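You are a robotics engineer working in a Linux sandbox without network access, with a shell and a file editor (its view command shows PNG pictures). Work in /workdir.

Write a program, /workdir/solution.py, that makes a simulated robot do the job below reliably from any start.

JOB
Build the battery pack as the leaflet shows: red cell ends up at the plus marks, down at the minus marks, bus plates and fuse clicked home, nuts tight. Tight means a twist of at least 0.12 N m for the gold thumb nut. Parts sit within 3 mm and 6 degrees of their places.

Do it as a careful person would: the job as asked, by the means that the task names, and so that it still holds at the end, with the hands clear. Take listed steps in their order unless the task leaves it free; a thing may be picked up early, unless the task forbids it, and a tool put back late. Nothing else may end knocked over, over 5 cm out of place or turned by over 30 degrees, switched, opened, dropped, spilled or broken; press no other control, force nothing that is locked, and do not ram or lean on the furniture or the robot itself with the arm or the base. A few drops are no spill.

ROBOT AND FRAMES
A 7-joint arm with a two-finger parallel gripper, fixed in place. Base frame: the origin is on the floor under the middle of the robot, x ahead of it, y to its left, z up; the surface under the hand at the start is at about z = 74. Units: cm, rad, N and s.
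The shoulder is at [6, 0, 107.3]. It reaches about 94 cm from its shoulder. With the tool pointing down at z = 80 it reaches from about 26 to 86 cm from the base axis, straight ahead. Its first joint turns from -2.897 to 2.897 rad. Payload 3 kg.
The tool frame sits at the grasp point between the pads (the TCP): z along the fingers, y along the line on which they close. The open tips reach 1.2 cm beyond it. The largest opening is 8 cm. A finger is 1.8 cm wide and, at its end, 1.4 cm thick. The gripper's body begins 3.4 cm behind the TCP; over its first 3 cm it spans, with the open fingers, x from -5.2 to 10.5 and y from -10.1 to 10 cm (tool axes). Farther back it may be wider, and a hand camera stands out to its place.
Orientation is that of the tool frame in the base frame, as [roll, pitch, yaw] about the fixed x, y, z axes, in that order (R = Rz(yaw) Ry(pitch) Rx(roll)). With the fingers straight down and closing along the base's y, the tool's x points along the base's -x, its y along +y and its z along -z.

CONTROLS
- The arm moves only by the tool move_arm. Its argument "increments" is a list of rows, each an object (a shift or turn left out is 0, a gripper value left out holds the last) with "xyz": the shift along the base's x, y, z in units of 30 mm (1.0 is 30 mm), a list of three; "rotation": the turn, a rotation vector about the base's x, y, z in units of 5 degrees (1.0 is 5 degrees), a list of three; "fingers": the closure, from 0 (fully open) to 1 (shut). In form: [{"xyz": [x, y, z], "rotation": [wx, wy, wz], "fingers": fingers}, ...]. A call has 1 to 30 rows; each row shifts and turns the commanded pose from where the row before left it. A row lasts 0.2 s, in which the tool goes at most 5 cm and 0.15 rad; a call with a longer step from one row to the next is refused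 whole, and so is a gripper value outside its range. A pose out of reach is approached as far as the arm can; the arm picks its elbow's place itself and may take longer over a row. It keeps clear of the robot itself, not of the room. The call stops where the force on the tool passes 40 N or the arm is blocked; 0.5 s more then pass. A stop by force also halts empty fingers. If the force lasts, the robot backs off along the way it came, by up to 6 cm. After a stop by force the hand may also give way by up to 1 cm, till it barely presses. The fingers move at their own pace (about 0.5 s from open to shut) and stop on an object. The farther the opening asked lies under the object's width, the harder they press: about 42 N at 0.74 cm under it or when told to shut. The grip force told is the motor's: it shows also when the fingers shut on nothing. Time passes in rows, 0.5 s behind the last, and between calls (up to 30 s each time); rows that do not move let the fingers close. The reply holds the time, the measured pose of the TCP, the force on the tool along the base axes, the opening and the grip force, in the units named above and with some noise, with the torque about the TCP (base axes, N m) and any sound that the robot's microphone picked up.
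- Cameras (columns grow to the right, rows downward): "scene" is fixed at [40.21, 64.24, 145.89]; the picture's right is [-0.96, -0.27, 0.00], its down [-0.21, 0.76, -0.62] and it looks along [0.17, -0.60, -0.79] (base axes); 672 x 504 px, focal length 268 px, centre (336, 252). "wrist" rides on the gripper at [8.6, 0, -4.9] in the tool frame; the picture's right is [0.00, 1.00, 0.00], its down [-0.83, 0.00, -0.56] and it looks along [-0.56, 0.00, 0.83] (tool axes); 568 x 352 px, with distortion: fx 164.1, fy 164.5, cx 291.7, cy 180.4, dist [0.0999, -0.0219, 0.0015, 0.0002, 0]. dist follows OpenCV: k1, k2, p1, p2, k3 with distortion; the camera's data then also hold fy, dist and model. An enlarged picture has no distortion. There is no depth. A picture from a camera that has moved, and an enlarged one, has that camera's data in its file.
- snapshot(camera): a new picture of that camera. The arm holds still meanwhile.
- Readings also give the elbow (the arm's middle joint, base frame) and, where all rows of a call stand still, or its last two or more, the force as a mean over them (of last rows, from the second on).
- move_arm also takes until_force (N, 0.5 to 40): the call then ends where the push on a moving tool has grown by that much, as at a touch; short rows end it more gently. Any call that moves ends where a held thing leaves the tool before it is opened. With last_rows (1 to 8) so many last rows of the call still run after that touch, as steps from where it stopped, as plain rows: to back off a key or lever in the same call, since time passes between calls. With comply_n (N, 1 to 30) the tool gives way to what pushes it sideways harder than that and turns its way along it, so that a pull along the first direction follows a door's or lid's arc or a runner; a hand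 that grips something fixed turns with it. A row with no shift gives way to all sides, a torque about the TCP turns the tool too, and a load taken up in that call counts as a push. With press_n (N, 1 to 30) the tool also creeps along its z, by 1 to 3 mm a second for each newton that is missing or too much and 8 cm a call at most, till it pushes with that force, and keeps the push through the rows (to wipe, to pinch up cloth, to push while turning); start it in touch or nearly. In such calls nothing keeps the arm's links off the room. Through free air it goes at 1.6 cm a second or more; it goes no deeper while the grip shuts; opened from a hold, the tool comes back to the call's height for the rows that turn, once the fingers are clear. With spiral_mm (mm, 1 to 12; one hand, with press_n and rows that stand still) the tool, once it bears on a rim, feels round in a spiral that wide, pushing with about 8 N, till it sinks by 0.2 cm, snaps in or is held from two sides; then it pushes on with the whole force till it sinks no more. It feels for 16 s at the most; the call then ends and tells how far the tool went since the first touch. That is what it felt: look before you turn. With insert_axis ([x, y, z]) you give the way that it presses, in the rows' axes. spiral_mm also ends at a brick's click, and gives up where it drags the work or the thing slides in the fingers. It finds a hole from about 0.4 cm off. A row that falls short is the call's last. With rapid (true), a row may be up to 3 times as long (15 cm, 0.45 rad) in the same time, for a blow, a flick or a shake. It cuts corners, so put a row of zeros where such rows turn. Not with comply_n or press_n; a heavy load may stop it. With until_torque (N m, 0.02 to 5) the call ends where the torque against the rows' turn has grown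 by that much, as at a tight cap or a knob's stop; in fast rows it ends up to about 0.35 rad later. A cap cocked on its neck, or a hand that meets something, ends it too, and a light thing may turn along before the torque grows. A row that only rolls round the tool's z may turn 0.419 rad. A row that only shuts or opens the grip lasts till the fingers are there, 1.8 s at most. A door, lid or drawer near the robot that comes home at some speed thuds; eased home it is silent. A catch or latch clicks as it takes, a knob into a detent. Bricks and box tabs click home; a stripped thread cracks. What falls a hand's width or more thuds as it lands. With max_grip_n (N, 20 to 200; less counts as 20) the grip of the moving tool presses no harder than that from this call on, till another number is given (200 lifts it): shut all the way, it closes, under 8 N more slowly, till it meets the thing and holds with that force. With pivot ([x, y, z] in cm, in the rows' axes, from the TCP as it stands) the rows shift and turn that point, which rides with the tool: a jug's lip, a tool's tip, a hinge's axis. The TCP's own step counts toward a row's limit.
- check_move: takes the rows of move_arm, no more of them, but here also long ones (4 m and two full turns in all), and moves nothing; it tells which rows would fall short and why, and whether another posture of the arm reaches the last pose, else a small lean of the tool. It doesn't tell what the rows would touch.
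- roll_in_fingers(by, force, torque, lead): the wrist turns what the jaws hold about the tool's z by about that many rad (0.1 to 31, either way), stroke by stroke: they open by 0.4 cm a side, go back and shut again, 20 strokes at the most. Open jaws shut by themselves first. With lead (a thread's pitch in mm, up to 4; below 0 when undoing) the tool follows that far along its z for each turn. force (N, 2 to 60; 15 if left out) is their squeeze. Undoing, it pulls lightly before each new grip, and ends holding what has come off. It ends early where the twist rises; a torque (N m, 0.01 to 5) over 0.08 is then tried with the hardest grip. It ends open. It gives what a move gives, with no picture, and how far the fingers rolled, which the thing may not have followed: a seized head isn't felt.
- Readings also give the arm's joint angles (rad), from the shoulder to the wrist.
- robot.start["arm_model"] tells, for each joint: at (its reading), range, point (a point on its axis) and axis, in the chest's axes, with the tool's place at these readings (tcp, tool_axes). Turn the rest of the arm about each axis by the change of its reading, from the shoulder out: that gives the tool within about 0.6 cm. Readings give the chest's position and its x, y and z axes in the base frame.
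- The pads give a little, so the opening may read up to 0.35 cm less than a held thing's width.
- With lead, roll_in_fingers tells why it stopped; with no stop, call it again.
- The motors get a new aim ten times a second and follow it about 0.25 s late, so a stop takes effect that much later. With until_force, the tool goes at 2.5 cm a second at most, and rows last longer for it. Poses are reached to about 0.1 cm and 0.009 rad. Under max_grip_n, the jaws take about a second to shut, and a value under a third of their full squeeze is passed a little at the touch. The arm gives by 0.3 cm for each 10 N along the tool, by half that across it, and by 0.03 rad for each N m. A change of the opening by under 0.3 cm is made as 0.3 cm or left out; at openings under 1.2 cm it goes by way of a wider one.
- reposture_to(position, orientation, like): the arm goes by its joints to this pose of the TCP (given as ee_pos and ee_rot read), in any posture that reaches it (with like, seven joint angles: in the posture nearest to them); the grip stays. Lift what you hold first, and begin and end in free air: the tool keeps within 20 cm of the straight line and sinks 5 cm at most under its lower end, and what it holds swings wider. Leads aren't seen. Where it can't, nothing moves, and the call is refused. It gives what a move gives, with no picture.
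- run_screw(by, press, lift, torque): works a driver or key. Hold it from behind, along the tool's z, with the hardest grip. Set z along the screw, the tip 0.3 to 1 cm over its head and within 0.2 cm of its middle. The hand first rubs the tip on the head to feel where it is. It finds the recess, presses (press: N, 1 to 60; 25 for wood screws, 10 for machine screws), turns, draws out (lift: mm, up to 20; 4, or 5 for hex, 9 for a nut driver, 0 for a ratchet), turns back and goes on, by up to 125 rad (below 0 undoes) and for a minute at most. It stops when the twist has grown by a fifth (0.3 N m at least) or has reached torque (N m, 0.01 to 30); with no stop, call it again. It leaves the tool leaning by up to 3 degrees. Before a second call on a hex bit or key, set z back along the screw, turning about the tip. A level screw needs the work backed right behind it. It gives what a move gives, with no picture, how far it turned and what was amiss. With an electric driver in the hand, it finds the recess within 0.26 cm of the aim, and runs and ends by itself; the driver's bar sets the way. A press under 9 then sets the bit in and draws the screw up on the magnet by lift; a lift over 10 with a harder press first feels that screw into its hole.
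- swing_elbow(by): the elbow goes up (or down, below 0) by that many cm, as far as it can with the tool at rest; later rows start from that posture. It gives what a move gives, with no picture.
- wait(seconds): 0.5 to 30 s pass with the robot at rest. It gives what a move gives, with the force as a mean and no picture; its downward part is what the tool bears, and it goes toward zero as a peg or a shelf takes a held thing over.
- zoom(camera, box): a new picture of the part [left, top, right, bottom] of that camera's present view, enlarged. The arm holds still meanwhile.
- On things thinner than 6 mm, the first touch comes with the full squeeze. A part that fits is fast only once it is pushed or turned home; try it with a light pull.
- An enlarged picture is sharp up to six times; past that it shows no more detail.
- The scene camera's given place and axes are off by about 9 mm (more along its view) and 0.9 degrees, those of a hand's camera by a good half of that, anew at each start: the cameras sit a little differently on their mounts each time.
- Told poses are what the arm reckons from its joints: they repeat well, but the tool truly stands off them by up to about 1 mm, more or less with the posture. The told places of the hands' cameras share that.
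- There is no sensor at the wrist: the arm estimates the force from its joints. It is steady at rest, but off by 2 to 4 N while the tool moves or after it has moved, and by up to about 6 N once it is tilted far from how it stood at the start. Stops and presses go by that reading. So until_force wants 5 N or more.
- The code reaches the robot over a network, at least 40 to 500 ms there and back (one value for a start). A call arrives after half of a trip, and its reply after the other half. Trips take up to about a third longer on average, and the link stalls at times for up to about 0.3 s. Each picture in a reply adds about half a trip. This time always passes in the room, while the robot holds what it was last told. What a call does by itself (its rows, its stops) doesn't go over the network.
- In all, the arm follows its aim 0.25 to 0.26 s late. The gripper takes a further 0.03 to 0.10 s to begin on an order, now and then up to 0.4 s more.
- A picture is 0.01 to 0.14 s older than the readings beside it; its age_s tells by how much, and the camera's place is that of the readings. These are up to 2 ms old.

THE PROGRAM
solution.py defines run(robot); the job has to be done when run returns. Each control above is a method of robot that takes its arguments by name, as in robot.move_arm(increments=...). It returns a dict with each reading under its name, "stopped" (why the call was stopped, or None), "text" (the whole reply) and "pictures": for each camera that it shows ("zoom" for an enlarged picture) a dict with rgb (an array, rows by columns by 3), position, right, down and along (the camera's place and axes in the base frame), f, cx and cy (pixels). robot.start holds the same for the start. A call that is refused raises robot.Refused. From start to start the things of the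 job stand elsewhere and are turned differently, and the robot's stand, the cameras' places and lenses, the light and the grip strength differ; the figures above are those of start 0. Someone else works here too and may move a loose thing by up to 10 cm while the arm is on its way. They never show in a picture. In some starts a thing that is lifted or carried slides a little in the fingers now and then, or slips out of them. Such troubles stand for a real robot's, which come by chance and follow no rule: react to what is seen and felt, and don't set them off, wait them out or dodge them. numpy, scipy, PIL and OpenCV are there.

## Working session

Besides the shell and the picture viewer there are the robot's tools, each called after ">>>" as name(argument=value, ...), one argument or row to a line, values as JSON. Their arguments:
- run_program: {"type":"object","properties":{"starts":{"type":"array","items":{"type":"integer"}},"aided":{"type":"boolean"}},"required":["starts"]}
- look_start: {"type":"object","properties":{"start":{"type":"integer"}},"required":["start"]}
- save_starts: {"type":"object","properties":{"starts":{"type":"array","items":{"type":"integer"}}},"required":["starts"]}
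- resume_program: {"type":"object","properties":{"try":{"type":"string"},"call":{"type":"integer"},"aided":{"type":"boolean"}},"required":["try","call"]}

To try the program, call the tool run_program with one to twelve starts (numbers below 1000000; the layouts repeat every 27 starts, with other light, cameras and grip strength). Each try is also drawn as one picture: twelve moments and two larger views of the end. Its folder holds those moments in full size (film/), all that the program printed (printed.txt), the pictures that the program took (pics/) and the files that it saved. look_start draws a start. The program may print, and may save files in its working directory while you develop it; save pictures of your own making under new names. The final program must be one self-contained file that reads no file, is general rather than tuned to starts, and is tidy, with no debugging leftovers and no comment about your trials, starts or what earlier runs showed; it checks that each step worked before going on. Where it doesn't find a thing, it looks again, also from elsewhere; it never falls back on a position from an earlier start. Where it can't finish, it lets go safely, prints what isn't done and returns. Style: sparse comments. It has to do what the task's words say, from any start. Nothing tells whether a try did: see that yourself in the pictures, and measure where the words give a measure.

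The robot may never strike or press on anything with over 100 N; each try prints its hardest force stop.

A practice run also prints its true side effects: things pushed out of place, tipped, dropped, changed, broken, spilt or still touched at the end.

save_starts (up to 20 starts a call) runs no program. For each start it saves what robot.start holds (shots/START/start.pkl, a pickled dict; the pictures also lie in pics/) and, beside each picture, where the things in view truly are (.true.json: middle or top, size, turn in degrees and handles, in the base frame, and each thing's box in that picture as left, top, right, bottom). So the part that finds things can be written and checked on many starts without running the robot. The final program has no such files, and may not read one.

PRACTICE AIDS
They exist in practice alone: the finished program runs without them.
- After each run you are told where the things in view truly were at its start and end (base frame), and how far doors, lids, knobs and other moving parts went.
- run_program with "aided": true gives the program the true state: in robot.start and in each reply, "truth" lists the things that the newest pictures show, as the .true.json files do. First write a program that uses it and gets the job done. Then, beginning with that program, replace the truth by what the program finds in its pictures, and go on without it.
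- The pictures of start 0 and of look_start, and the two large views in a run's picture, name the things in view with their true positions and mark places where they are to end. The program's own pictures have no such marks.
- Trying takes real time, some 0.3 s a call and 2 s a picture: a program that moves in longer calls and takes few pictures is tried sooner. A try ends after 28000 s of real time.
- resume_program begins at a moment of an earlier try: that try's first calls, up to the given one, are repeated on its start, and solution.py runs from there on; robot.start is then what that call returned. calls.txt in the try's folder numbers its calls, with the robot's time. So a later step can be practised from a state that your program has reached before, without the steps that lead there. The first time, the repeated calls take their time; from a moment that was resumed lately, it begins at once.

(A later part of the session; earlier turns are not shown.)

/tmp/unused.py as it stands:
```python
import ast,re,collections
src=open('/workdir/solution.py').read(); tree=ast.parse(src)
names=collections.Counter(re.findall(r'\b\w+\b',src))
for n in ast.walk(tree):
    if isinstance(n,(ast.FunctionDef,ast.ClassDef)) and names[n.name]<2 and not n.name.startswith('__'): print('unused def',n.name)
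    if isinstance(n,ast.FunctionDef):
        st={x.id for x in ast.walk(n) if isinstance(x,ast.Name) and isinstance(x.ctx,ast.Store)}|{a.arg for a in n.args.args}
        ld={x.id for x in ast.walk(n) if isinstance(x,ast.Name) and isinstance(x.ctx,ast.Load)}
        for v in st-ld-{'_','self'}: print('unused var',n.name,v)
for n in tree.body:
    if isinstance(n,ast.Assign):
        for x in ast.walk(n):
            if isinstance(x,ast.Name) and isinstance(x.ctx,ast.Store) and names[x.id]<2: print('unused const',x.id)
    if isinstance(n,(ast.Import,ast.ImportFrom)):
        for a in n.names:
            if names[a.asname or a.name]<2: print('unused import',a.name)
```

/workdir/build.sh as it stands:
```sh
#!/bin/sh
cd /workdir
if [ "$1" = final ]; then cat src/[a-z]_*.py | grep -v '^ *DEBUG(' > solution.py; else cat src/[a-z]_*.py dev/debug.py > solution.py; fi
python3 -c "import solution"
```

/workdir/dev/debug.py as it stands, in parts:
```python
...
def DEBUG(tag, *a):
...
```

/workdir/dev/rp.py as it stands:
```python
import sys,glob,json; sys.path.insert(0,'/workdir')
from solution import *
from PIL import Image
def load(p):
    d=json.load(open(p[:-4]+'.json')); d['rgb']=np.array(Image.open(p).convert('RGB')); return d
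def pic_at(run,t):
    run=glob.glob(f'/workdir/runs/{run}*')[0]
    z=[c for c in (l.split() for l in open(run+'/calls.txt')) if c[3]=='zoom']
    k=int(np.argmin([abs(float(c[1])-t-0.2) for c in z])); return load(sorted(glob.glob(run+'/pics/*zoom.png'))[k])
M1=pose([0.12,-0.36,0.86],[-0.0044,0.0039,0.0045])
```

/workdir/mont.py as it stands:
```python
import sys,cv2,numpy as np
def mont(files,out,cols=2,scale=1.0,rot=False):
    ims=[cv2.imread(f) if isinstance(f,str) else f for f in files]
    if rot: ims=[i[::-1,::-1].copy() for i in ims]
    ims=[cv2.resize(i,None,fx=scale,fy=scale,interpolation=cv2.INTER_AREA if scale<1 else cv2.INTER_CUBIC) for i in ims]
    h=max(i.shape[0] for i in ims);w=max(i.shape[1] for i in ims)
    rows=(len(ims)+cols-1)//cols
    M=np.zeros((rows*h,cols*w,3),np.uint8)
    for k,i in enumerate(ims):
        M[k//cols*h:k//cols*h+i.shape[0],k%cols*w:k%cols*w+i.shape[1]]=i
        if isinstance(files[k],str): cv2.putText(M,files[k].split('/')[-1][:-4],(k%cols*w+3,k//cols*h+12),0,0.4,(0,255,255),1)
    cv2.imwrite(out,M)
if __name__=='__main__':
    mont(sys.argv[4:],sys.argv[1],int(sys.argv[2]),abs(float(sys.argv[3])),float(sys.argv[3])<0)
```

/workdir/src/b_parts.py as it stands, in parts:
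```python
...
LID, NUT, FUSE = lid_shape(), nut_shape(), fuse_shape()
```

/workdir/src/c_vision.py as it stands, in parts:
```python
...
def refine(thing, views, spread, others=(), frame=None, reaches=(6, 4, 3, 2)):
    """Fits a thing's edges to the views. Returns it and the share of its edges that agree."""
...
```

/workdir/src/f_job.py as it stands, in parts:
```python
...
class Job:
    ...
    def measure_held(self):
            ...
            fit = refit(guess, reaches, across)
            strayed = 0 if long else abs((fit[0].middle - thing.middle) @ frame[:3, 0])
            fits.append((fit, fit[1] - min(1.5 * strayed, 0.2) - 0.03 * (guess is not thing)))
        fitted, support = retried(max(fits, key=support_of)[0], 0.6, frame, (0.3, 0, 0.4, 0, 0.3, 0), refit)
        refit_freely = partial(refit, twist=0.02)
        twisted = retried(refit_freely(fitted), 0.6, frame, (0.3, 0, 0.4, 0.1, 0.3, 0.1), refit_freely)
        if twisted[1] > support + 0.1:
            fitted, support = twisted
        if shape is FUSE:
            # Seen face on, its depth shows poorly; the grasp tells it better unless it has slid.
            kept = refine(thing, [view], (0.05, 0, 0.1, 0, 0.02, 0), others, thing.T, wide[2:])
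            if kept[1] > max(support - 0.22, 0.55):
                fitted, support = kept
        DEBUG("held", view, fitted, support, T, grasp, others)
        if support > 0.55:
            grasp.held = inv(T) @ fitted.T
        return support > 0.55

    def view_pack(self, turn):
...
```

```bash
cd /workdir; python3 mont.py /tmp/m.png 2 1 runs/029_start18/d07{6,7,8,9}_*.jpg; cat dev/debug.py | sed -n 1,200p
```

```text
_N = [0, 0.0, 999]; _STOP = [99]; _EACH = []
import builtins as _b
def _log(*a):
    with open("log.txt", "a") as f: _b.print(*a, file=f)
def print(*a):
    _b.print(f"[{_N[1]:.0f}]", *a); _log("!!!", *a)
def _draw(view, things, others=()):
    im = np.ascontiguousarray(((view.image / 16) ** 2 - 4).clip(0, 255).astype(np.uint8)[:, :, ::-1])
    for t in things:
        if not t.shape.edges: continue
        E = view.edge_samples(t, list(others) + [o for o in things if o is not t and o.shape.edges])
        _, _, off, found = view.match(t.T, E, 3)
        for p, ok in zip(view.project(place(t.T, E[:, :3])), found & (abs(off) < 1.6)):
            cv2.circle(im, tuple(np.int32(p * 16)), 14, (255, 255, 0) if ok else (255, 0, 255), -1, cv2.LINE_AA, 4)
    return im[::-1, ::-1]
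def _save(tag, im):
    _N[0] += 1; name = f"d{_N[0]:03d}_{tag}.jpg"; cv2.imwrite(name, im, [cv2.IMWRITE_JPEG_QUALITY, 88]); return name[:4]
def _r(x, n=2): return np.round(np.asarray(x, float), n).tolist()
def _p(T): return f"{_r(T[:3, 3])} yaw {np.degrees(heading(T[:2, 0] if abs(T[2, 2]) > .7 else T[:2, 2])):.1f} tilt {np.degrees(tilt(T)):.1f}"
def _t(T): p = to_polar(T); return f"{_r(T[:3, 3], 1)} turn {np.degrees(p[3]):.0f} lean {np.degrees(np.arcsin(T[2, 0])):.0f}"
def DEBUG(tag, *a):
    if tag in ("move_arm", "roll_in_fingers", "reposture_to"):
        st, args = a; _N[1] = st["t"]; _N[2] = min(_N[2], st["elbow"][2])
        if tag == "reposture_to": _log("   [ reposture", st["joint angles"], "lowest elbow", _N[2])
        skip = ('t', 'ee_pos', 'ee_rot', 'force', 'mean force', 'torque', 'gripper_width', 'grasp_force', 'joint angles', 'elbow', 'chest position', 'chest axes', 'stops so far', "joints allow a turn about the tool's z of")
        extra = [l[:150] for l in st['text'].split('\n') if l.split(':')[0] not in skip]
        extra = ["touch" if "changed by as much as was asked" in e else e for e in extra]
        if extra: _log(f"   [{st['t']:.0f}] z {st['ee_pos'][2]} w {st['gripper_width']} F {st['force']}", extra)
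        return
    if tag == "slot":
        import pickle
        job, slot = a; k = job.slots.index(slot)
        if k >= _STOP[0]: raise StopIteration
        if slot.done: return
        for n in _EACH: _cfg[n] = 1
        pk = lambda t: (t.shape.name, t.T, [s.corners for s in t.shape.solids] if not t.shape.edges else None)
        pickle.dump(dict(k=k, mount=job.mount, wood=job.wood, lens=job.lens, holder=job.holder.T, fixtures=[pk(t) for t in job.fixtures],
                         loose=[pk(t) for t in job.loose], spots=job.spots, stale=job.stale), open(f"state{k}.pkl", "wb"))
        out = k, slot.name, _r(job.arm.state["joint angles"], 1), "t", job.arm.state["t"]
    elif tag == "survey":
        job, views = a; things = job.things()
        ims = [_draw(v, things) for v in views]; ims += [ims[0] * 0] * (-len(ims) % 4)
        name = _save(tag, np.vstack([np.hstack(ims[k:k + 4]) for k in range(0, len(ims), 4)]))
        out = name, "holder", _p(job.holder.T), "mount", _r(job.mount[:3, 3]), [t.shape.name for t in job.fixtures], [f"{t.shape.name}{_r(t.middle, 1)}t{np.degrees(tilt(t.T)):.0f}" for t in job.loose]
    elif tag in ("relook", "near"):
        view, fitted, support, merit, thing, others = a
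        out = _save(tag, _draw(view, [fitted], others)), fitted.shape.name, _p(fitted.T), "d", _r(fitted.middle - thing.middle), f"sup {support:.2f} col {merit:.2f}"
    elif tag == "held":
        view, fitted, support, T, grasp, others = a; new = inv(T) @ fitted.T; m = fitted.shape.middle
        out = _save(tag, _draw(view, [fitted], others)), "d", _r(place(new, m) - place(grasp.held, m)), _r(np.degrees(rotvec(new @ inv(grasp.held))), 1), f"sup {support:.2f}"
    elif tag == "pack":
        view, fitted, support, old, others = a; d = inv(old.T) @ fitted.T
        out = "d", _r(d[:3, 3]), _r(np.degrees(rotvec(d)[2])), f"sup {support:.2f}"
    elif tag == "part":
        view, found, support, off, others, agree = a
        out = _save(tag, _draw(view, [found], others)), _r(off), f"sup {support:.2f} tilt {np.degrees(tilt(found.T)):.1f}", agree
    elif tag == "plan":
        thing, (cost, grasp, T, goal) = a
        out = f"cost {grasp.cost:.1f}/{cost:.1f} w {grasp.width} open {grasp.opening:.1f}", _t(grasp.T), "->", _t(T)
    else:
        out = [_r(x) if isinstance(x, (float, np.ndarray)) else x for x in a]
    _log(f"[{_N[1]:.0f}]", tag, *out)

import os as _os
if _os.path.exists("/workdir/dev/resume.txt"):
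    def run(robot):
        import pickle
        d = pickle.load(open(open("/workdir/dev/resume.txt").read().strip(), "rb"))
        robot.start.setdefault("pictures", {})["wrist"] = d["lens"]
        job = Job(robot)
        names = {s.name: s for s in (JIG, TRAY, STAND, *STOCK)}
        up = lambda n, T, c: Thing(names[n] if c is None else Shape(n, [Solid(x) for x in c], [], []), T)
        job.mount, job.wood, job.holder, job.spots, job.stale = d["mount"], d["wood"], Thing(HOLDER, d["holder"]), d["spots"], d["stale"]
        job.fixtures, job.loose = [up(*t) for t in d["fixtures"]], [up(*t) for t in d["loose"]]
        for s in job.slots[:d["k"]]: s.done = True
        if _os.path.exists("/workdir/dev/drop.txt"): _STOP[0] = eval(open("/workdir/dev/drop.txt").read()).get("stop", 99)
        with suppress(StopIteration): job.assemble()
        print([s.name for s in job.slots[:_STOP[0]] if not s.done])

if _os.path.exists("/workdir/dev/drop.txt"):
    _cfg = eval(open("/workdir/dev/drop.txt").read())
    _rng = np.random.default_rng(_cfg.pop("seed"))
    _EACH += _cfg.get("each", [])
    _travel = Job.travel
    def _dropping(self, goal, room=None):
        if self.held and _cfg.get(self.held[0].name, 0) > 0 and apart(self.arm.T, goal) > 4:
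            _cfg[self.held[0].name] -= 1
            arm = self.arm
            route = self.route(arm.T, goal, room or self.room(), self.held)
            rows = [row for leg in (route[:2], route[1:-1]) for row in arm.rows(arm.paced(leg, 3.0, True))]
            k = min(int(_rng.uniform(0.25, 1.0) * len(rows)), len(rows) - 1)
            rows[k]["fingers"] = float(max(1 - (arm.opening + 1.0) / 8, 0))
            rows = rows[:k + 3]
            for i in range(0, len(rows), 30):
                arm.state = arm.robot.move_arm(increments=rows[i:i + 30])
            arm.state = arm.robot.move_arm(increments=[{"fingers": 1.0}])
            _log("DROP", self.held[0].name, _r(place(inv(self.holder.T), arm.T[:3, 3]), 1))
            raise Setback("the part left the fingers")
        return _travel(self, goal, room)
    Job.travel = _dropping
```

View /tmp/m.png

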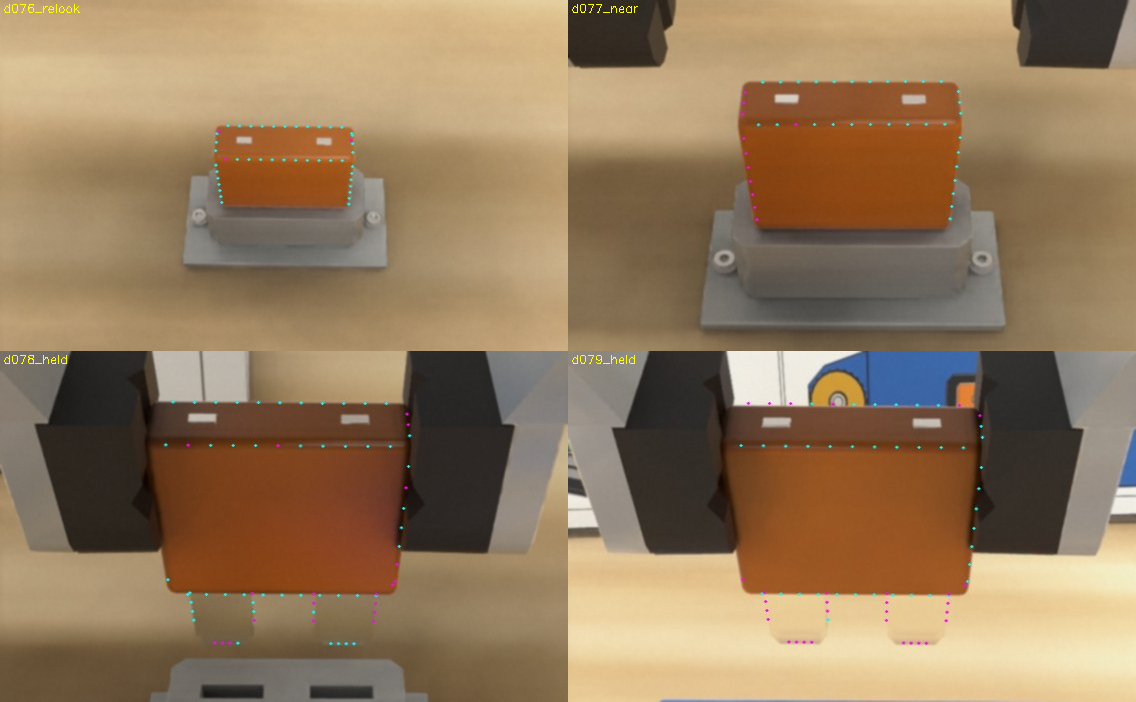

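```bash
cd /workdir; python3 - <<'E'
import re
p='src/f_job.py'; s=open(p).read()
old='''        if shape is FUSE:
            # Seen face on, its depth shows poorly; the grasp tells it better unless it has slid.
            kept = refine(thing, [view], (0.05, 0, 0.1, 0, 0.02, 0), others, thing.T, wide[2:])
            if kept[1] > max(support - 0.22, 0.55):
                fitted, support = kept
        DEBUG("held", view, fitted, support, T, grasp, others)
        if support > 0.55:
            grasp.held = inv(T) @ fitted.T
        return support > 0.55
'''
new='''        enough = 0.55
        if shape is FUSE:
            # Its blades mirror the bench and its depth shows poorly; the grasp tells more unless it has slid.
            enough = 0.45
            kept = refine(thing, [view], (0.05, 0, 0.1, 0, 0.02, 0), others, thing.T, wide[2:])
            if kept[1] > max(support - 0.22, 0.7 * support, enough):
                fitted, support = kept
        DEBUG("held", view, fitted, support, T, grasp, others)
        if support > enough:
            grasp.held = inv(T) @ fitted.T
        return support > enough
'''
assert old in s
open(p,'w').write(s.replace(old,new))
E
./build.sh; (timeout 560 python3 dev/t_sup.py 016 017 > /tmp/a.txt 2>&1 & timeout 560 python3 dev/t_sup.py 018 019 020 022 > /tmp/b.txt 2>&1; wait); cat /tmp/a.txt /tmp/b.txt
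```

```text
016_start0 28s miss {} far [] low [] false [(np.float64(0.57), 'cell'), (np.float64(0.57), 'cell'), (np.float64(0.56), 'cell')]
016_start5 28s miss {} far [] low [] false [(np.float64(0.74), 'fuse stand'), (np.float64(0.73), 'fuse stand'), (np.float64(0.72), 'fuse stand')]
016_start8 27s miss {} far [] low [] false [(np.float64(0.52), 'cell'), (np.float64(0.51), 'spacer'), (np.float64(0.51), 'cell')]
016_start9 29s miss {} far [] low [] false [(np.float64(0.9), 'fuse stand'), (np.float64(0.8), 'fuse stand'), (np.float64(0.61), 'cell')]
017_start10 27s miss {} far [] low [] false [(np.float64(0.59), 'cell'), (np.float64(0.58), 'cell'), (np.float64(0.56), 'cell')]
017_start13 31s miss {} far [] low [] false [(np.float64(0.58), 'cell'), (np.float64(0.57), 'cell'), (np.float64(0.56), 'cell')]
017_start29 28s miss {} far [] low [] false [(np.float64(0.69), 'fuse stand'), (np.float64(0.64), 'cell'), (np.float64(0.62), 'fuse stand')]
017_start30 25s miss {} far [('nut', [46.3, 50.8, 74.6])] low [] false [(np.float64(0.66), 'cell'), (np.float64(0.62), 'spacer'), (np.float64(0.62), 'cell')]
017_start6 30s miss {} far [] low [] false [(np.float64(0.79), 'nut'), (np.float64(0.76), 'nut'), (np.float64(0.71), 'nut')]
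017_start8 30s miss {} far [] low [] false [(np.float64(0.65), 'fuse stand'), (np.float64(0.64), 'fuse stand'), (np.float64(0.53), 'cell')]
018_start11 30s miss {} far [] low [] false [(np.float64(0.64), 'cell'), (np.float64(0.56), 'cell'), (np.float64(0.54), 'cell')]
018_start12 28s miss {} far [] low [] false [(np.float64(0.61), 'cell'), (np.float64(0.6), 'cell'), (np.float64(0.6), 'cell')]
018_start33 32s miss {} far [] low [] false [(np.float64(0.64), 'fuse stand'), (np.float64(0.61), 'fuse stand'), (np.float64(0.6), 'cell')]
018_start35 31s miss {} far [] low [] false [(np.float64(0.62), 'tray'), (np.float64(0.56), 'tray'), (np.float64(0.54), 'cell')]
018_start40 32s miss {} far [] low [] false [(np.float64(0.66), 'cell'), (np.float64(0.65), 'cell'), (np.float64(0.59), 'cell')]
018_start7 26s miss {} far [] low [] false [(np.float64(0.72), 'tray'), (np.float64(0.63), 'fuse stand'), (np.float64(0.58), 'cell')]
019_start33 29s miss {} far [] low [] false [(np.float64(0.58), 'cell'), (np.float64(0.58), 'cell'), (np.float64(0.58), 'cell')]
019_start35 29s miss {} far [] low [] false [(np.float64(0.62), 'tray'), (np.float64(0.58), 'tray'), (np.float64(0.53), 'tray')]
019_start36 25s miss {} far [] low [] false [(np.float64(0.64), 'fuse stand'), (np.float64(0.61), 'fuse stand'), (np.float64(0.58), 'tray')]
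019_start62 32s miss {} far [] low [] false [(np.float64(0.77), 'fuse stand'), (np.float64(0.62), 'tray'), (np.float64(0.58), 'fuse stand')]
020_start27 31s miss {} far [] low [] false [(np.float64(0.63), 'cell'), (np.float64(0.6), 'cell'), (np.float64(0.6), 'cell')]
020_start28 33s miss {} far [] low [] false [(np.float64(0.71), 'tray'), (np.float64(0.56), 'nut'), (np.float64(0.55), 'spacer')]
020_start31 25s miss {} far [] low [] false [(np.float64(0.63), 'fuse stand'), (np.float64(0.61), 'cell'), (np.float64(0.59), 'cell')]
020_start32 26s miss {} far [] low [] false [(np.float64(0.72), 'fuse stand'), (np.float64(0.71), 'fuse stand'), (np.float64(0.55), 'cell')]
020_start34 24s miss {} far [] low [] false [(np.float64(0.61), 'cell'), (np.float64(0.57), 'fuse stand'), (np.float64(0.57), 'cell')]
020_start36 26s miss {} far [] low [] false [(np.float64(0.73), 'fuse stand'), (np.float64(0.72), 'fuse stand'), (np.float64(0.64), 'fuse stand')]
020_start37 25s miss {} far [] low [] false [(np.float64(0.74), 'tray'), (np.float64(0.73), 'tray'), (np.float64(0.64), 'cell')]
020_start38 24s miss {} far [] low [] false [(np.float64(0.66), 'fuse stand'), (np.float64(0.65), 'cell'), (np.float64(0.59), 'cell')]
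022_start39 25s miss {} far [] low [] false [(np.float64(0.66), 'tray'), (np.float64(0.63), 'cell'), (np.float64(0.63), 'cell')]
022_start54 25s miss {} far [] low [] false [(np.float64(0.66), 'tray'), (np.float64(0.62), 'cell'), (np.float64(0.59), 'fuse stand')]
```

```bash
cd /workdir; ./build.sh final; awk 'length>120' solution.py; python3 /tmp/unused.py; grep -c DEBUG solution.py; wc -l solution.py; cp solution.py dev/final_v2.py
```

```text
0
1869 solution.py
```

>>> run_program(
  starts=[21,22,23,24,25,26],
)

```text
start 21: the program ran to its end; ended at 1455 s after 877 calls; force stops 0; side effects: none; picture: runs/030_start21/film.png
truly, at the start (base frame, cm): lithium cell middle [17.7, 65.1, 77.9], turned 135.0 degrees; lithium cell middle [27.2, 61.7, 77.5], turned -112.0 degrees; lithium cell middle [21.1, 68.4, 77.9], turned 135.0 degrees; lithium cell middle [21.1, 61.7, 77.9], turned 135.0 degrees; lithium cell middle [27.9, 75.2, 77.9], turned 135.0 degrees; lithium cell middle [27.9, 68.4, 77.9], turned 135.0 degrees; lithium cell middle [24.5, 71.8, 77.9], turned 135.0 degrees; lithium cell middle [31.3, 71.8, 77.9], turned 135.0 degrees; grey cell spacer middle [20.8, 46.5, 75.0], turned -34.0 degrees; blue pack lid middle [52.9, 37.0, 75.7], turned 125.0 degrees; copper bus plate middle [37.5, 69.7, 74.6], turned -2.0 degrees; copper bus plate middle [40.4, 59.9, 74.6], turned 54.0 degrees; gold thumb nut middle [49.2, 49.3, 74.6], turned -52.0 degrees; gold thumb nut middle [53.1, 52.7, 74.6], turned -174.0 degrees; orange fuse middle [63.7, 48.1, 74.4], turned -50.0 degrees
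truly, at the end (base frame, cm): lithium cell middle [36.7, 51.8, 79.1], turned 157.0 degrees; lithium cell middle [32.6, 54.9, 79.0], turned -25.0 degrees; lithium cell middle [38.7, 50.4, 79.1], turned -176.0 degrees; lithium cell middle [34.6, 53.3, 79.0], turned 176.0 degrees; lithium cell middle [35.2, 49.9, 78.7], turned 94.0 degrees; lithium cell middle [31.2, 52.8, 78.6], turned 111.0 degrees; lithium cell middle [37.2, 48.4, 78.8], turned 159.0 degrees; lithium cell middle [33.2, 51.3, 78.6], turned 129.0 degrees; grey cell spacer middle [38.7, 57.3, 75.0], turned -46.0 degrees; blue pack lid middle [52.9, 37.0, 75.7], turned 125.0 degrees; copper bus plate middle [37.5, 69.7, 74.6], turned -2.0 degrees; copper bus plate middle [40.4, 59.9, 74.6], turned 54.0 degrees; gold thumb nut middle [49.2, 49.3, 74.6], turned -52.0 degrees; gold thumb nut middle [53.1, 52.7, 74.6], turned -174.0 degrees; orange fuse middle [63.7, 48.1, 74.4], turned -50.0 degrees; cell holder middle [34.8, 51.5, 79.9], turned -36.0 degrees
spacer: the spacer is no longer where it was seen
spacer: the spacer does not go in
spacer: the fingers did not close on the spacer
spacer: the fingers did not close on the spacer
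spacer: the fingers did not close on the spacer
spacer: the fingers did not close on the spacer
spacer: the fingers did not close on the spacer
spacer: the fingers did not close on the spacer
spacer: the fingers did not close on the spacer
Not done: spacer; bus plate 1; bus plate 2; lid; nut 1; nut 2; fuse

start 22: the program ran to its end; ended at 1482 s after 725 calls; force stops 0; side effects: none; picture: runs/030_start22/film.png
truly, at the start (base frame, cm): lithium cell middle [9.5, 63.2, 75.0], turned 137.0 degrees; lithium cell middle [20.9, 68.6, 77.9], turned 135.0 degrees; lithium cell middle [17.5, 72.0, 77.9], turned 135.0 degrees; lithium cell middle [17.5, 65.2, 77.9], turned 135.0 degrees; lithium cell middle [13.4, 80.1, 77.5], turned -144.0 degrees; lithium cell middle [28.3, 68.6, 77.5], turned 94.0 degrees; lithium cell middle [20.9, 75.4, 77.9], turned 135.0 degrees; lithium cell middle [27.7, 75.4, 77.9], turned 135.0 degrees; grey cell spacer middle [40.6, 34.4, 75.0], turned 165.0 degrees; blue pack lid middle [18.9, 42.2, 75.7], turned -48.0 degrees; copper bus plate middle [34.1, 73.7, 74.6], turned 143.0 degrees; copper bus plate middle [33.5, 65.5, 74.6], turned 134.0 degrees; gold thumb nut middle [47.2, 54.0, 74.6], turned 29.0 degrees; gold thumb nut middle [36.7, 60.4, 74.6], turned 140.0 degrees; orange fuse middle [48.3, 43.1, 74.4], turned -148.0 degrees; cell holder middle [31.1, 55.2, 79.4], turned -45.0 degrees
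truly, at the end (base frame, cm): lithium cell middle [27.7, 57.0, 78.4], turned 50.0 degrees; lithium cell middle [31.1, 53.4, 78.4], turned 168.0 degrees; lithium cell middle [32.9, 51.6, 78.4], turned 153.0 degrees; lithium cell middle [29.4, 55.2, 78.4], turned 128.0 degrees; grey cell spacer middle [31.1, 55.1, 81.6], turned -46.0 degrees; blue pack lid middle [31.1, 55.1, 83.5], turned -46.0 degrees; gold thumb nut middle [35.5, 50.7, 84.1], turned -49.0 degrees; gold thumb nut middle [26.8, 59.6, 84.1], turned -4.0 degrees; orange fuse middle [30.5, 55.8, 85.3], turned 134.0 degrees; cell holder middle [31.1, 55.1, 79.4], turned -46.0 degrees; battery pack leaflet middle [53.6, 75.2, 87.3], turned -46.0 degrees
red-up cell at (-3.75, -1.25): the part left the fingers
red-up cell at (1.25, -1.25): the part left the fingers
The pack is built.

start 23: the program ran to its end; ended at 1343 s after 658 calls; force stops 0; side effects: none; picture: runs/030_start23/film.png
truly, at the start (base frame, cm): lithium cell middle [52.1, 22.0, 77.5], turned 98.0 degrees; lithium cell middle [49.0, 9.9, 77.5], turned 1.0 degrees; lithium cell middle [58.3, 18.5, 77.9], turned 90.0 degrees; lithium cell middle [53.5, 13.7, 77.9], turned 90.0 degrees; lithium cell middle [71.3, 21.3, 77.5], turned 110.0 degrees; lithium cell middle [61.8, 7.0, 75.0], turned -1.0 degrees; lithium cell middle [63.1, 18.5, 77.9], turned 90.0 degrees; lithium cell middle [67.9, 13.7, 77.9], turned 90.0 degrees; grey cell spacer middle [58.3, -25.3, 75.0], turned -100.0 degrees; blue pack lid middle [44.4, -1.1, 75.7], turned 78.0 degrees; copper bus plate middle [67.8, 6.7, 74.6], turned -83.0 degrees; copper bus plate middle [66.6, 0.2, 74.6], turned 99.0 degrees; gold thumb nut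 middle [63.2, -10.7, 74.6], turned -89.0 degrees; gold thumb nut middle [63.8, -6.9, 74.6], turned -9.0 degrees; orange fuse middle [70.2, -29.7, 74.4], turned 85.0 degrees; black lead plug middle [50.6, 51.3, 74.5], turned -90.0 degrees
truly, at the end (base frame, cm): lithium cell middle [54.8, 0.7, 78.4], turned 55.0 degrees; lithium cell middle [54.8, -4.3, 78.4], turned 80.0 degrees; lithium cell middle [54.8, -6.7, 78.4], turned 33.0 degrees; lithium cell middle [54.7, -1.8, 78.4], turned 78.0 degrees; grey cell spacer middle [56.0, -3.0, 81.6], turned -90.0 degrees; blue pack lid middle [56.0, -3.0, 83.5], turned -91.0 degrees; gold thumb nut middle [55.9, -9.2, 84.1], turned 127.0 degrees; gold thumb nut middle [56.1, 3.2, 84.1], turned -109.0 degrees; orange fuse middle [56.0, -2.1, 85.3], turned -91.0 degrees; cell holder middle [56.0, -3.0, 79.4], turned -91.0 degrees; battery pack leaflet middle [87.7, -4.9, 87.3], turned -99.0 degrees
The pack is built.

start 24: the program ran to its end; ended at 1355 s after 803 calls; force stops 0; side effects: none; picture: runs/030_start24/film.png
truly, at the start (base frame, cm): lithium cell middle [18.4, 50.2, 77.5], turned -123.0 degrees; lithium cell middle [30.7, 44.3, 77.5], turned 86.0 degrees; lithium cell middle [24.6, 64.9, 77.9], turned 135.0 degrees; lithium cell middle [24.6, 58.1, 77.9], turned 135.0 degrees; lithium cell middle [20.0, 74.3, 77.5], turned -8.0 degrees; lithium cell middle [31.4, 64.9, 77.9], turned 135.0 degrees; lithium cell middle [28.0, 68.3, 77.9], turned 135.0 degrees; lithium cell middle [34.8, 68.3, 77.9], turned 135.0 degrees; grey cell spacer middle [30.6, 30.7, 75.0], turned 105.0 degrees; blue pack lid middle [58.0, 37.4, 75.7], turned -46.0 degrees; copper bus plate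 middle [38.1, 61.1, 74.6], turned -172.0 degrees; copper bus plate middle [43.9, 56.3, 74.6], turned -36.0 degrees; gold thumb nut middle [52.4, 51.3, 74.6], turned -61.0 degrees; gold thumb nut middle [53.8, 59.8, 74.6], turned -75.0 degrees; orange fuse middle [67.7, 42.8, 74.4], turned 113.0 degrees; cell holder middle [38.2, 48.1, 79.4], turned -45.0 degrees
truly, at the end (base frame, cm): lithium cell middle [38.2, 46.3, 78.4], turned -55.0 degrees; lithium cell middle [34.6, 49.8, 78.4], turned 102.0 degrees; lithium cell middle [40.0, 44.5, 78.4], turned -160.0 degrees; lithium cell middle [36.4, 48.1, 78.4], turned 136.0 degrees; grey cell spacer middle [38.2, 48.0, 81.6], turned 135.0 degrees; blue pack lid middle [38.1, 48.0, 83.5], turned -45.0 degrees; gold thumb nut middle [33.8, 52.4, 84.1], turned -86.0 degrees; gold thumb nut middle [42.6, 43.7, 84.1], turned -100.0 degrees; orange fuse middle [37.4, 48.8, 85.3], turned -45.0 degrees; cell holder middle [38.2, 48.1, 79.4], turned -45.0 degrees; battery pack leaflet middle [65.3, 67.8, 87.3], turned -47.0 degrees
bus plate 1: the bus plate is no longer where it was seen
bus plate 1: the part left the fingers
fuse: no way to take hold of a fuse
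fuse: no way to take hold of a fuse
The pack is built.

start 25: the program ran to its end; ended at 1556 s after 707 calls; force stops 0; side effects: none; picture: runs/030_start25/film.png
truly, at the start (base frame, cm): lithium cell middle [25.2, 53.0, 77.5], turned 80.0 degrees; lithium cell middle [42.7, 61.4, 77.5], turned 54.0 degrees; lithium cell middle [31.7, 64.9, 77.9], turned 135.0 degrees; lithium cell middle [31.7, 58.1, 77.9], turned 135.0 degrees; lithium cell middle [47.7, 79.2, 77.5], turned 110.0 degrees; lithium cell middle [38.5, 64.9, 77.9], turned 135.0 degrees; lithium cell middle [35.1, 68.3, 77.9], turned 135.0 degrees; lithium cell middle [41.9, 68.3, 77.9], turned 135.0 degrees; grey cell spacer middle [67.6, 34.3, 75.0], turned -144.0 degrees; blue pack lid middle [40.7, 40.7, 75.7], turned 143.0 degrees; copper bus plate middle [50.5, 64.0, 74.6], turned -137.0 degrees; copper bus plate middle [52.0, 56.2, 74.6], turned 139.0 degrees; gold thumb nut middle [53.4, 36.3, 74.6], turned 81.0 degrees; gold thumb nut middle [61.5, 51.5, 74.6], turned -55.0 degrees; orange fuse middle [59.8, 39.1, 74.4], turned -115.0 degrees
truly, at the end (base frame, cm): lithium cell middle [45.2, 46.3, 78.4], turned 3.0 degrees; lithium cell middle [41.7, 49.8, 78.4], turned 101.0 degrees; lithium cell middle [47.0, 44.5, 78.4], turned 166.0 degrees; lithium cell middle [43.5, 48.0, 78.4], turned 121.0 degrees; grey cell spacer middle [45.2, 48.0, 81.6], turned -46.0 degrees; blue pack lid middle [45.3, 48.0, 83.5], turned -45.0 degrees; gold thumb nut middle [40.9, 52.5, 84.1], turned -96.0 degrees; gold thumb nut middle [49.6, 43.6, 84.1], turned -78.0 degrees; orange fuse middle [44.5, 48.8, 85.3], turned -45.0 degrees; cell holder middle [45.2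, 48.1, 79.4], turned -46.0 degrees; battery pack leaflet middle [72.8, 65.2, 87.3], turned -54.0 degrees
spacer: the spacer is no longer where it was seen
The pack is built.

start 26: the program ran to its end; ended at 1792 s after 1269 calls; force stops 0; side effects: none; picture: runs/030_start26/film.png
truly, at the start (base frame, cm): lithium cell middle [21.6, 56.4, 77.5], turned -170.0 degrees; lithium cell middle [29.3, 63.0, 77.5], turned -123.0 degrees; lithium cell middle [24.6, 72.0, 77.9], turned 135.0 degrees; lithium cell middle [24.6, 65.2, 77.9], turned 135.0 degrees; lithium cell middle [22.7, 83.9, 77.5], turned -90.0 degrees; lithium cell middle [31.4, 72.0, 77.9], turned 135.0 degrees; lithium cell middle [28.0, 75.4, 77.9], turned 135.0 degrees; lithium cell middle [34.8, 75.4, 77.9], turned 135.0 degrees; grey cell spacer middle [46.7, 36.9, 75.0], turned 172.0 degrees; blue pack lid middle [65.8, 43.7, 75.7], turned -136.0 degrees; copper bus plate middle [46.2, 71.0, 74.6], turned -62.0 degrees; copper bus plate middle [39.8, 67.9, 74.6], turned -58.0 degrees; gold thumb nut middle [49.3, 48.2, 74.6], turned -157.0 degrees; gold thumb nut middle [60.7, 61.6, 74.6], turned -166.0 degrees; orange fuse middle [55.7, 54.9, 74.4], turned -27.0 degrees; cell holder middle [38.2, 55.2, 79.4], turned -45.0 degrees
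truly, at the end (base frame, cm): lithium cell middle [40.0, 51.6, 78.4], turned 52.0 degrees; lithium cell middle [41.8, 53.3, 78.4], turned 45.0 degrees; grey cell spacer middle [38.3, 55.1, 81.6], turned -45.0 degrees; blue pack lid middle [38.2, 55.2, 83.5], turned -45.0 degrees; gold thumb nut middle [33.9, 59.5, 84.1], turned 9.0 degrees; gold thumb nut middle [42.4, 51.9, 84.4], turned 174.0 degrees; orange fuse middle [55.7, 54.9, 74.4], turned -27.0 degrees; cell holder middle [38.2, 55.1, 79.4], turned -45.0 degrees; battery pack leaflet middle [64.8, 76.4, 87.3], turned -42.0 degrees
red-up cell at (1.25, -1.25): the part left the fingers
red-down cell at (-1.25, 1.25): the part left the fingers
spacer: the spacer is no longer where it was seen
nut 2: no way to take hold of a nut
nut 2: can't make out the nut in the fingers
nut 2: the nut is no longer where it was seen
nut 2: the nut is no longer where it was seen
nut 2: the nut is no longer where it was seen
nut 2: the nut is no longer where it was seen
nut 2: no way to take hold of a nut
nut 2: no way to take hold of a nut
nut 2: the nut is no longer where it was seen
Not done: nut 2; fuse
```

View /workdir/runs/030_start21/film.png

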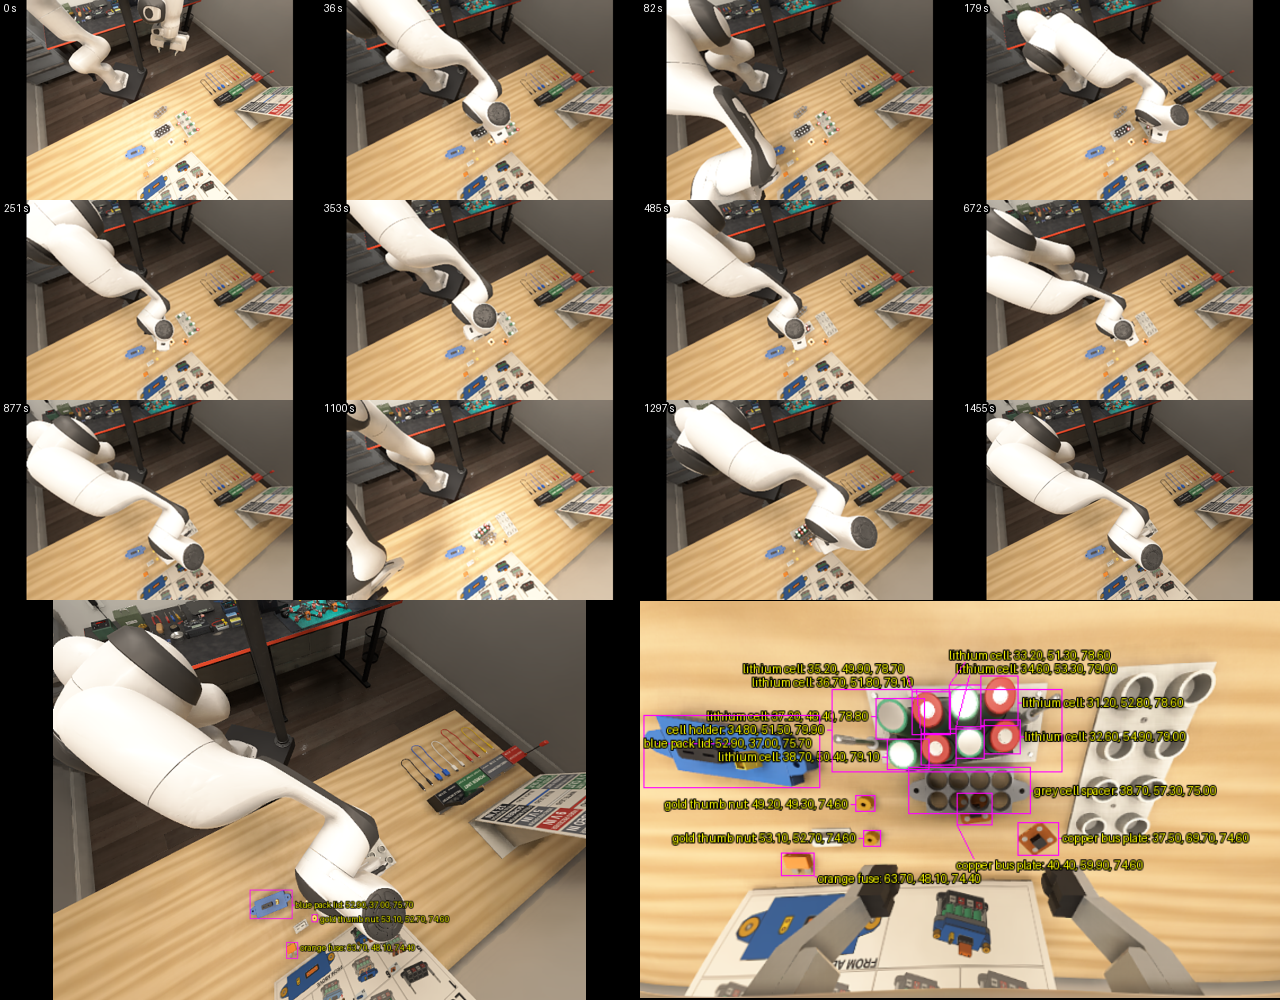

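```bash
cd /workdir; ls runs/030_start21 runs/030_start21/pics | head -30; head -5 runs/030_start21/calls.txt; cat /tmp/z.py; grep -n "press_n" runs/030_start21/calls.txt | cut -c1-250
```

```text
runs/030_start21:
calls.txt
film
film.png
pics
printed.txt
solution.py

runs/030_start21/pics:
000_scene.json
000_scene.png
000_wrist.json
000_wrist.png
004_zoom.json
004_zoom.png
007_zoom.json
007_zoom.png
009_zoom.json
009_zoom.png
012_zoom.json
012_zoom.png
015_zoom.json
015_zoom.png
017_zoom.json
017_zoom.png
030_zoom.json
030_zoom.png
033_zoom.json
033_zoom.png
037_zoom.json
1 0.9 s move_arm
2 5.1 s move_arm
3 5.4 s zoom
4 10.1 s move_arm
5 10.5 s zoom
import sys; sys.path.insert(0,'/workdir/dev')
from ld import *
import json
Z=zooms(sys.argv[1]); a,b=float(sys.argv[2]),float(sys.argv[3])
for t,f in Z:
    if a<t<b:
        p=loadpic(f); S._b.print(t,f.split('/')[-1],round(p['f']),np.round(p['position'],1))
```

```bash
cd /workdir; python3 /tmp/z.py 030_start21 440 900
```

```text
Traceback (most recent call last):
  File "/tmp/z.py", line 7, in <module>
    p=loadpic(f); S._b.print(t,f.split('/')[-1],round(p['f']),np.round(p['position'],1))
                  ^^^^
AttributeError: module 'solution' has no attribute '_b'
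```

```bash
cd /workdir; ./build.sh; python3 /tmp/z.py 030_start21 440 900; cat dev/ld.py; cat dev/t_one.py
```

```text
452.0 303_zoom.png 512 [27.7 44.5 98. ]
460.2 310_zoom.png 827 [26.8 62.8 94.8]
466.6 316_zoom.png 642 [26.6 63.6 88.5]
472.6 320_zoom.png 505 [26.6 63.6 88.2]
478.4 323_zoom.png 497 [40.9 40.9 96.1]
498.3 335_zoom.png 512 [27.6 44.5 97.9]
506.9 341_zoom.png 460 [28.6 41.3 94.6]
512.5 348_zoom.png 307 [27.9 41.8 83. ]
518.8 353_zoom.png 459 [28.4 41.3 94.6]
528.7 359_zoom.png 276 [ 37.2  15.9 102. ]
532.4 362_zoom.png 276 [ 24.4  28.6 101.8]
536.1 365_zoom.png 276 [ 11.6  41.3 102. ]
539.8 369_zoom.png 276 [ -1.1  53.9 101.9]
543.1 372_zoom.png 276 [  7.4  62.4 102. ]
546.7 375_zoom.png 276 [ 20.1  49.9 102. ]
550.4 378_zoom.png 276 [ 32.9  37.1 101.9]
554.1 381_zoom.png 276 [ 45.6  24.5 101.9]
557.4 384_zoom.png 276 [ 54.1  32.9 101.9]
561.1 387_zoom.png 276 [ 41.3  45.7 102. ]
564.7 390_zoom.png 276 [ 28.6  58.3 101.9]
568.4 394_zoom.png 276 [ 15.8  71.  102. ]
593.3 400_zoom.png 466 [35.5 41.3 94.6]
599.5 407_zoom.png 232 [32.3 43.3 83.1]
606.0 411_zoom.png 232 [32.3 43.2 82.6]
611.1 414_zoom.png 232 [39.2 48.2 92.2]
643.9 429_zoom.png 232 [39.1 48.2 92.4]
647.3 432_zoom.png 232 [39.6 47.6 90.9]
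678.0 443_zoom.png 232 [39.6 47.4 90.7]
681.4 446_zoom.png 232 [39.9 46.8 88.5]
702.0 460_zoom.png 232 [39.8 46.8 88.4]
705.5 463_zoom.png 232 [40.  46.8 86.8]
749.9 481_zoom.png 512 [27.5 44.6 98. ]
755.6 485_zoom.png 369 [35.9 41.6 98. ]
762.9 489_zoom.png 369 [24.6 52.8 98. ]
770.4 493_zoom.png 276 [ 52.    1.7 103.9]
774.1 496_zoom.png 276 [ 39.3  14.4 103.9]
777.8 499_zoom.png 276 [ 26.5  27.1 104. ]
781.5 502_zoom.png 276 [ 13.8  39.8 104. ]
785.2 505_zoom.png 276 [  1.   52.4 104. ]
789.1 508_zoom.png 276 [-11.8  65.1 103.8]
792.1 512_zoom.png 276 [ -7.6  69.3 104. ]
795.8 515_zoom.png 276 [  9.4  61.  103.9]
799.6 518_zoom.png 276 [ 22.2  48.3 104. ]
803.2 521_zoom.png 276 [ 35.   35.6 104. ]
807.0 524_zoom.png 276 [ 47.7  22.9 103.9]
810.7 527_zoom.png 276 [ 60.5  10.2 104. ]
814.0 530_zoom.png 276 [ 68.9  18.8 103.9]
817.7 533_zoom.png 276 [ 56.2  31.3 103.9]
821.5 536_zoom.png 276 [ 43.4  44.1 103.9]
825.2 539_zoom.png 276 [ 30.7  56.9 103.9]
828.9 542_zoom.png 276 [ 17.9  69.4 103.9]
833.0 546_zoom.png 276 [ -7.6  69.4 103.9]
860.2 552_zoom.png 704 [33.4 49.5 95.4]
866.8 558_zoom.png 425 [34.6 51.  85.3]
881.9 568_zoom.png 276 [ 37.2  15.9 102. ]
885.6 571_zoom.png 276 [ 24.5  28.6 101.9]
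889.3 574_zoom.png 276 [ 11.7  41.3 101.9]
893.0 577_zoom.png 276 [ -1.2  54.  101.9]
896.5 580_zoom.png 276 [  7.4  62.5 101.9]
import sys,pickle,time
sys.path.insert(0,'/workdir')
import solution as S
from solution import *
class R: pass
def load(run,k):
    d=pickle.load(open(f'/workdir/runs/{run}/state{k}.pkl','rb'))
    r=R(); r.start=pickle.load(open('/workdir/shots/0/start.pkl','rb')); r.check_move=lambda **a:''
    job=Job(r); names={s.name:s for s in (JIG,TRAY,STAND,*STOCK)}
    up=lambda n,T,c: Thing(names[n] if c is None else Shape(n,[Solid(x) for x in c],[],[]),T)
    job.mount,job.wood,job.holder,job.spots,job.stale=d["mount"],d["wood"],Thing(HOLDER,d["holder"]),d["spots"],d["stale"]
    job.fixtures,job.loose=[up(*t) for t in d["fixtures"]],[up(*t) for t in d["loose"]]
    for s in job.slots[:d["k"]]: s.done=True
    return job
def fake(j):
    """Replaces the handling by bookkeeping."""
    j.log=[]
    j.arm.state=dict(j.arm.state); j.arm.reaches=lambda r:True
    def pick(thing,goals,limit=np.inf):
        j.arm.state['ee_pos']=list(j.holder.T[:3,3]+(-10,0,25)); j.arm.state['ee_rot']=[PI,0,PI]
        plan=j.choose(thing,goals,j.room(thing),limit)
        if not plan: return None
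        c,g,T,goal=plan; j.loose.remove(thing); j.held=thing.shape,g
        loc=lambda T: place(inv(j.holder.T),T[:3,3])[:2].round().astype(int).tolist()
        j.last=f"{thing.shape.name}{loc(thing.T)}z{thing.T[2,2]:.0f} {g.cost:.1f}/{c:.1f} L{np.degrees(np.arcsin(g.T[2,0])):.0f}>{loc(goal)}z{goal[2,2]:.0f}"
        return goal
    def put_down(goal): j.loose.append(Thing(j.held[0],goal)); j.held=None; j.log.append(j.last)
    def insert(slot,goal): j.held=None; slot.done=True
    def recover(): raise SystemError
    j.pick,j.put_down,j.insert,j.finish,j.survey=pick,put_down,insert,lambda s:True,lambda wide=False:None
    j.recover=recover; j.stale=False
def play(j,prepare=True):
    fake(j); t0=time.time()
    try:
        if prepare: j.prepare(); j.log.append('|')
        j.assemble()
    except SystemError: pass
    left=[s.name for s in j.slots if not s.done]
    return ('FAIL '+left[0] if left else 'ok'),round(time.time()-t0),j.log
S._log=lambda *a:None
S.DEBUG=lambda *a:None
import glob
from rp import load as loadpic
def zooms(run):
    d=f'/workdir/runs/{run}'
    z=[float(c[1]) for c in (l.split() for l in open(d+'/calls.txt')) if c[3]=='zoom']
    return list(zip(z,sorted(glob.glob(d+'/pics/*zoom.png'),key=lambda f:int(f.split('/')[-1].split('_')[0]))))
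def resurvey(j,run,t,wide=False):
    Z=[f for tt,f in zooms(run) if tt<t+1][-(18 if wide else 12):]
    views=[]
    for f in Z:
        v=View(loadpic(f),j.wood,j.mount); v.explain(fingers(v.told@inv(CAMERA),8)); views.append(v)
    centre=j.holder.T[:3,3]; ahead=j.holder.T[:3,1]*np.sign(j.holder.T[:2,1]@(centre-SHOULDER)[:2])
    j.read_survey(views,pose(centre,(0,0,heading(ahead))),wide); return views
import sys; sys.path.insert(0,'/workdir/dev')
from ld import *
print=S._b.print
run,k,t,name=sys.argv[1],int(sys.argv[2]),float(sys.argv[3]),sys.argv[4]
orig=S.fit_resting
def fr(thing,near,others):
    f,s=orig(thing,near,others)
    if name in thing.shape.name: print('   ',loc(thing),len(near),round(colour_merit(thing,near),2),'->',loc(f),round(s,2),round(colour_merit(f,near),2))
    return f,s
S.fit_resting=fr
j=load(run,k)
loc=lambda t:f"{place(inv(j.holder.T),t.T[:3,3]).round(2).tolist()} yaw {np.degrees(heading(t.T[:2,0])):.0f} tilt {np.degrees(tilt(t.T)):.0f}"
if k==0: j.fixtures=j.fixtures[:1]
t0=time.time(); views=resurvey(j,run,t,len(sys.argv)>5); print(time.time()-t0)
for th in j.loose:
    if name in th.shape.name:
        g=grasps(th,j.room(th)); print(loc(th),len(g),g and round(g[0].cost,1), len(plans(g,j.goals(j.slots[k]),j.room(th))))
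ims=[S._draw(v,j.things()) for v in views]; ims+=[ims[0]*0]*(-len(ims)%4)
cv2.imwrite('/tmp/s.png',np.vstack([np.hstack(ims[k:k+4]) for k in range(0,len(ims),4)]))
```

```bash
cd /workdir; P=runs/030_start21/pics; python3 mont.py /tmp/m.png 3 -0.85 $P/{335,400,407,411,414,429,432,443,446,460,463,481}_zoom.png; awk '$2>595 && $2<760' runs/030_start21/calls.txt | tr '\n' ';'
```

```text
362 595.9 s move_arm;363 596.2 s check_move;364 599.2 s move_arm;365 599.5 s zoom;366 601.9 s move_arm;367 603.7 s move_arm;368 605.7 s move_arm;369 606.0 s zoom;370 606.9 s check_move;371 610.7 s move_arm;372 611.1 s zoom;373 612.8 s move_arm;374 613.9 s move_arm;375 614.9 s move_arm;376 615.9 s move_arm;377 616.9 s move_arm;378 618.0 s move_arm;379 619.0 s move_arm;380 621.9 s move_arm;381 638.1 s move_arm;382 639.8 s move_arm;383 641.9 s move_arm;384 642.2 s check_move;385 643.6 s move_arm;386 643.9 s zoom;387 644.8 s check_move;388 647.0 s move_arm;389 647.3 s zoom;390 649.3 s move_arm;391 650.4 s move_arm;392 651.4 s move_arm;393 654.7 s move_arm;394 672.1 s move_arm;395 673.8 s move_arm;396 675.8 s move_arm;397 676.2 s check_move;398 677.6 s move_arm;399 678.0 s zoom;400 678.8 s check_move;401 681.0 s move_arm;402 681.4 s zoom;403 683.3 s move_arm;404 684.4 s move_arm;405 685.5 s move_arm;406 686.5 s move_arm;407 687.5 s move_arm;408 688.5 s move_arm;409 689.7 s move_arm;410 691.9 s move_arm;411 695.6 s move_arm;412 697.3 s move_arm;413 699.4 s move_arm;414 699.7 s check_move;415 701.7 s move_arm;416 702.0 s zoom;417 702.9 s check_move;418 705.2 s move_arm;419 705.5 s zoom;420 707.2 s move_arm;421 708.3 s move_arm;422 709.4 s move_arm;423 710.4 s move_arm;424 713.8 s move_arm;425 731.2 s move_arm;426 732.8 s move_arm;427 734.8 s move_arm;428 736.5 s move_arm;429 739.4 s move_arm;430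 740.7 s move_arm;431 742.7 s move_arm;432 743.9 s move_arm;433 744.3 s check_move;434 749.5 s move_arm;435 749.9 s zoom;436 751.4 s move_arm;437 751.8 s check_move;438 755.2 s move_arm;439 755.6 s zoom;440 757.2 s move_arm;441 757.6 s check_move;
```

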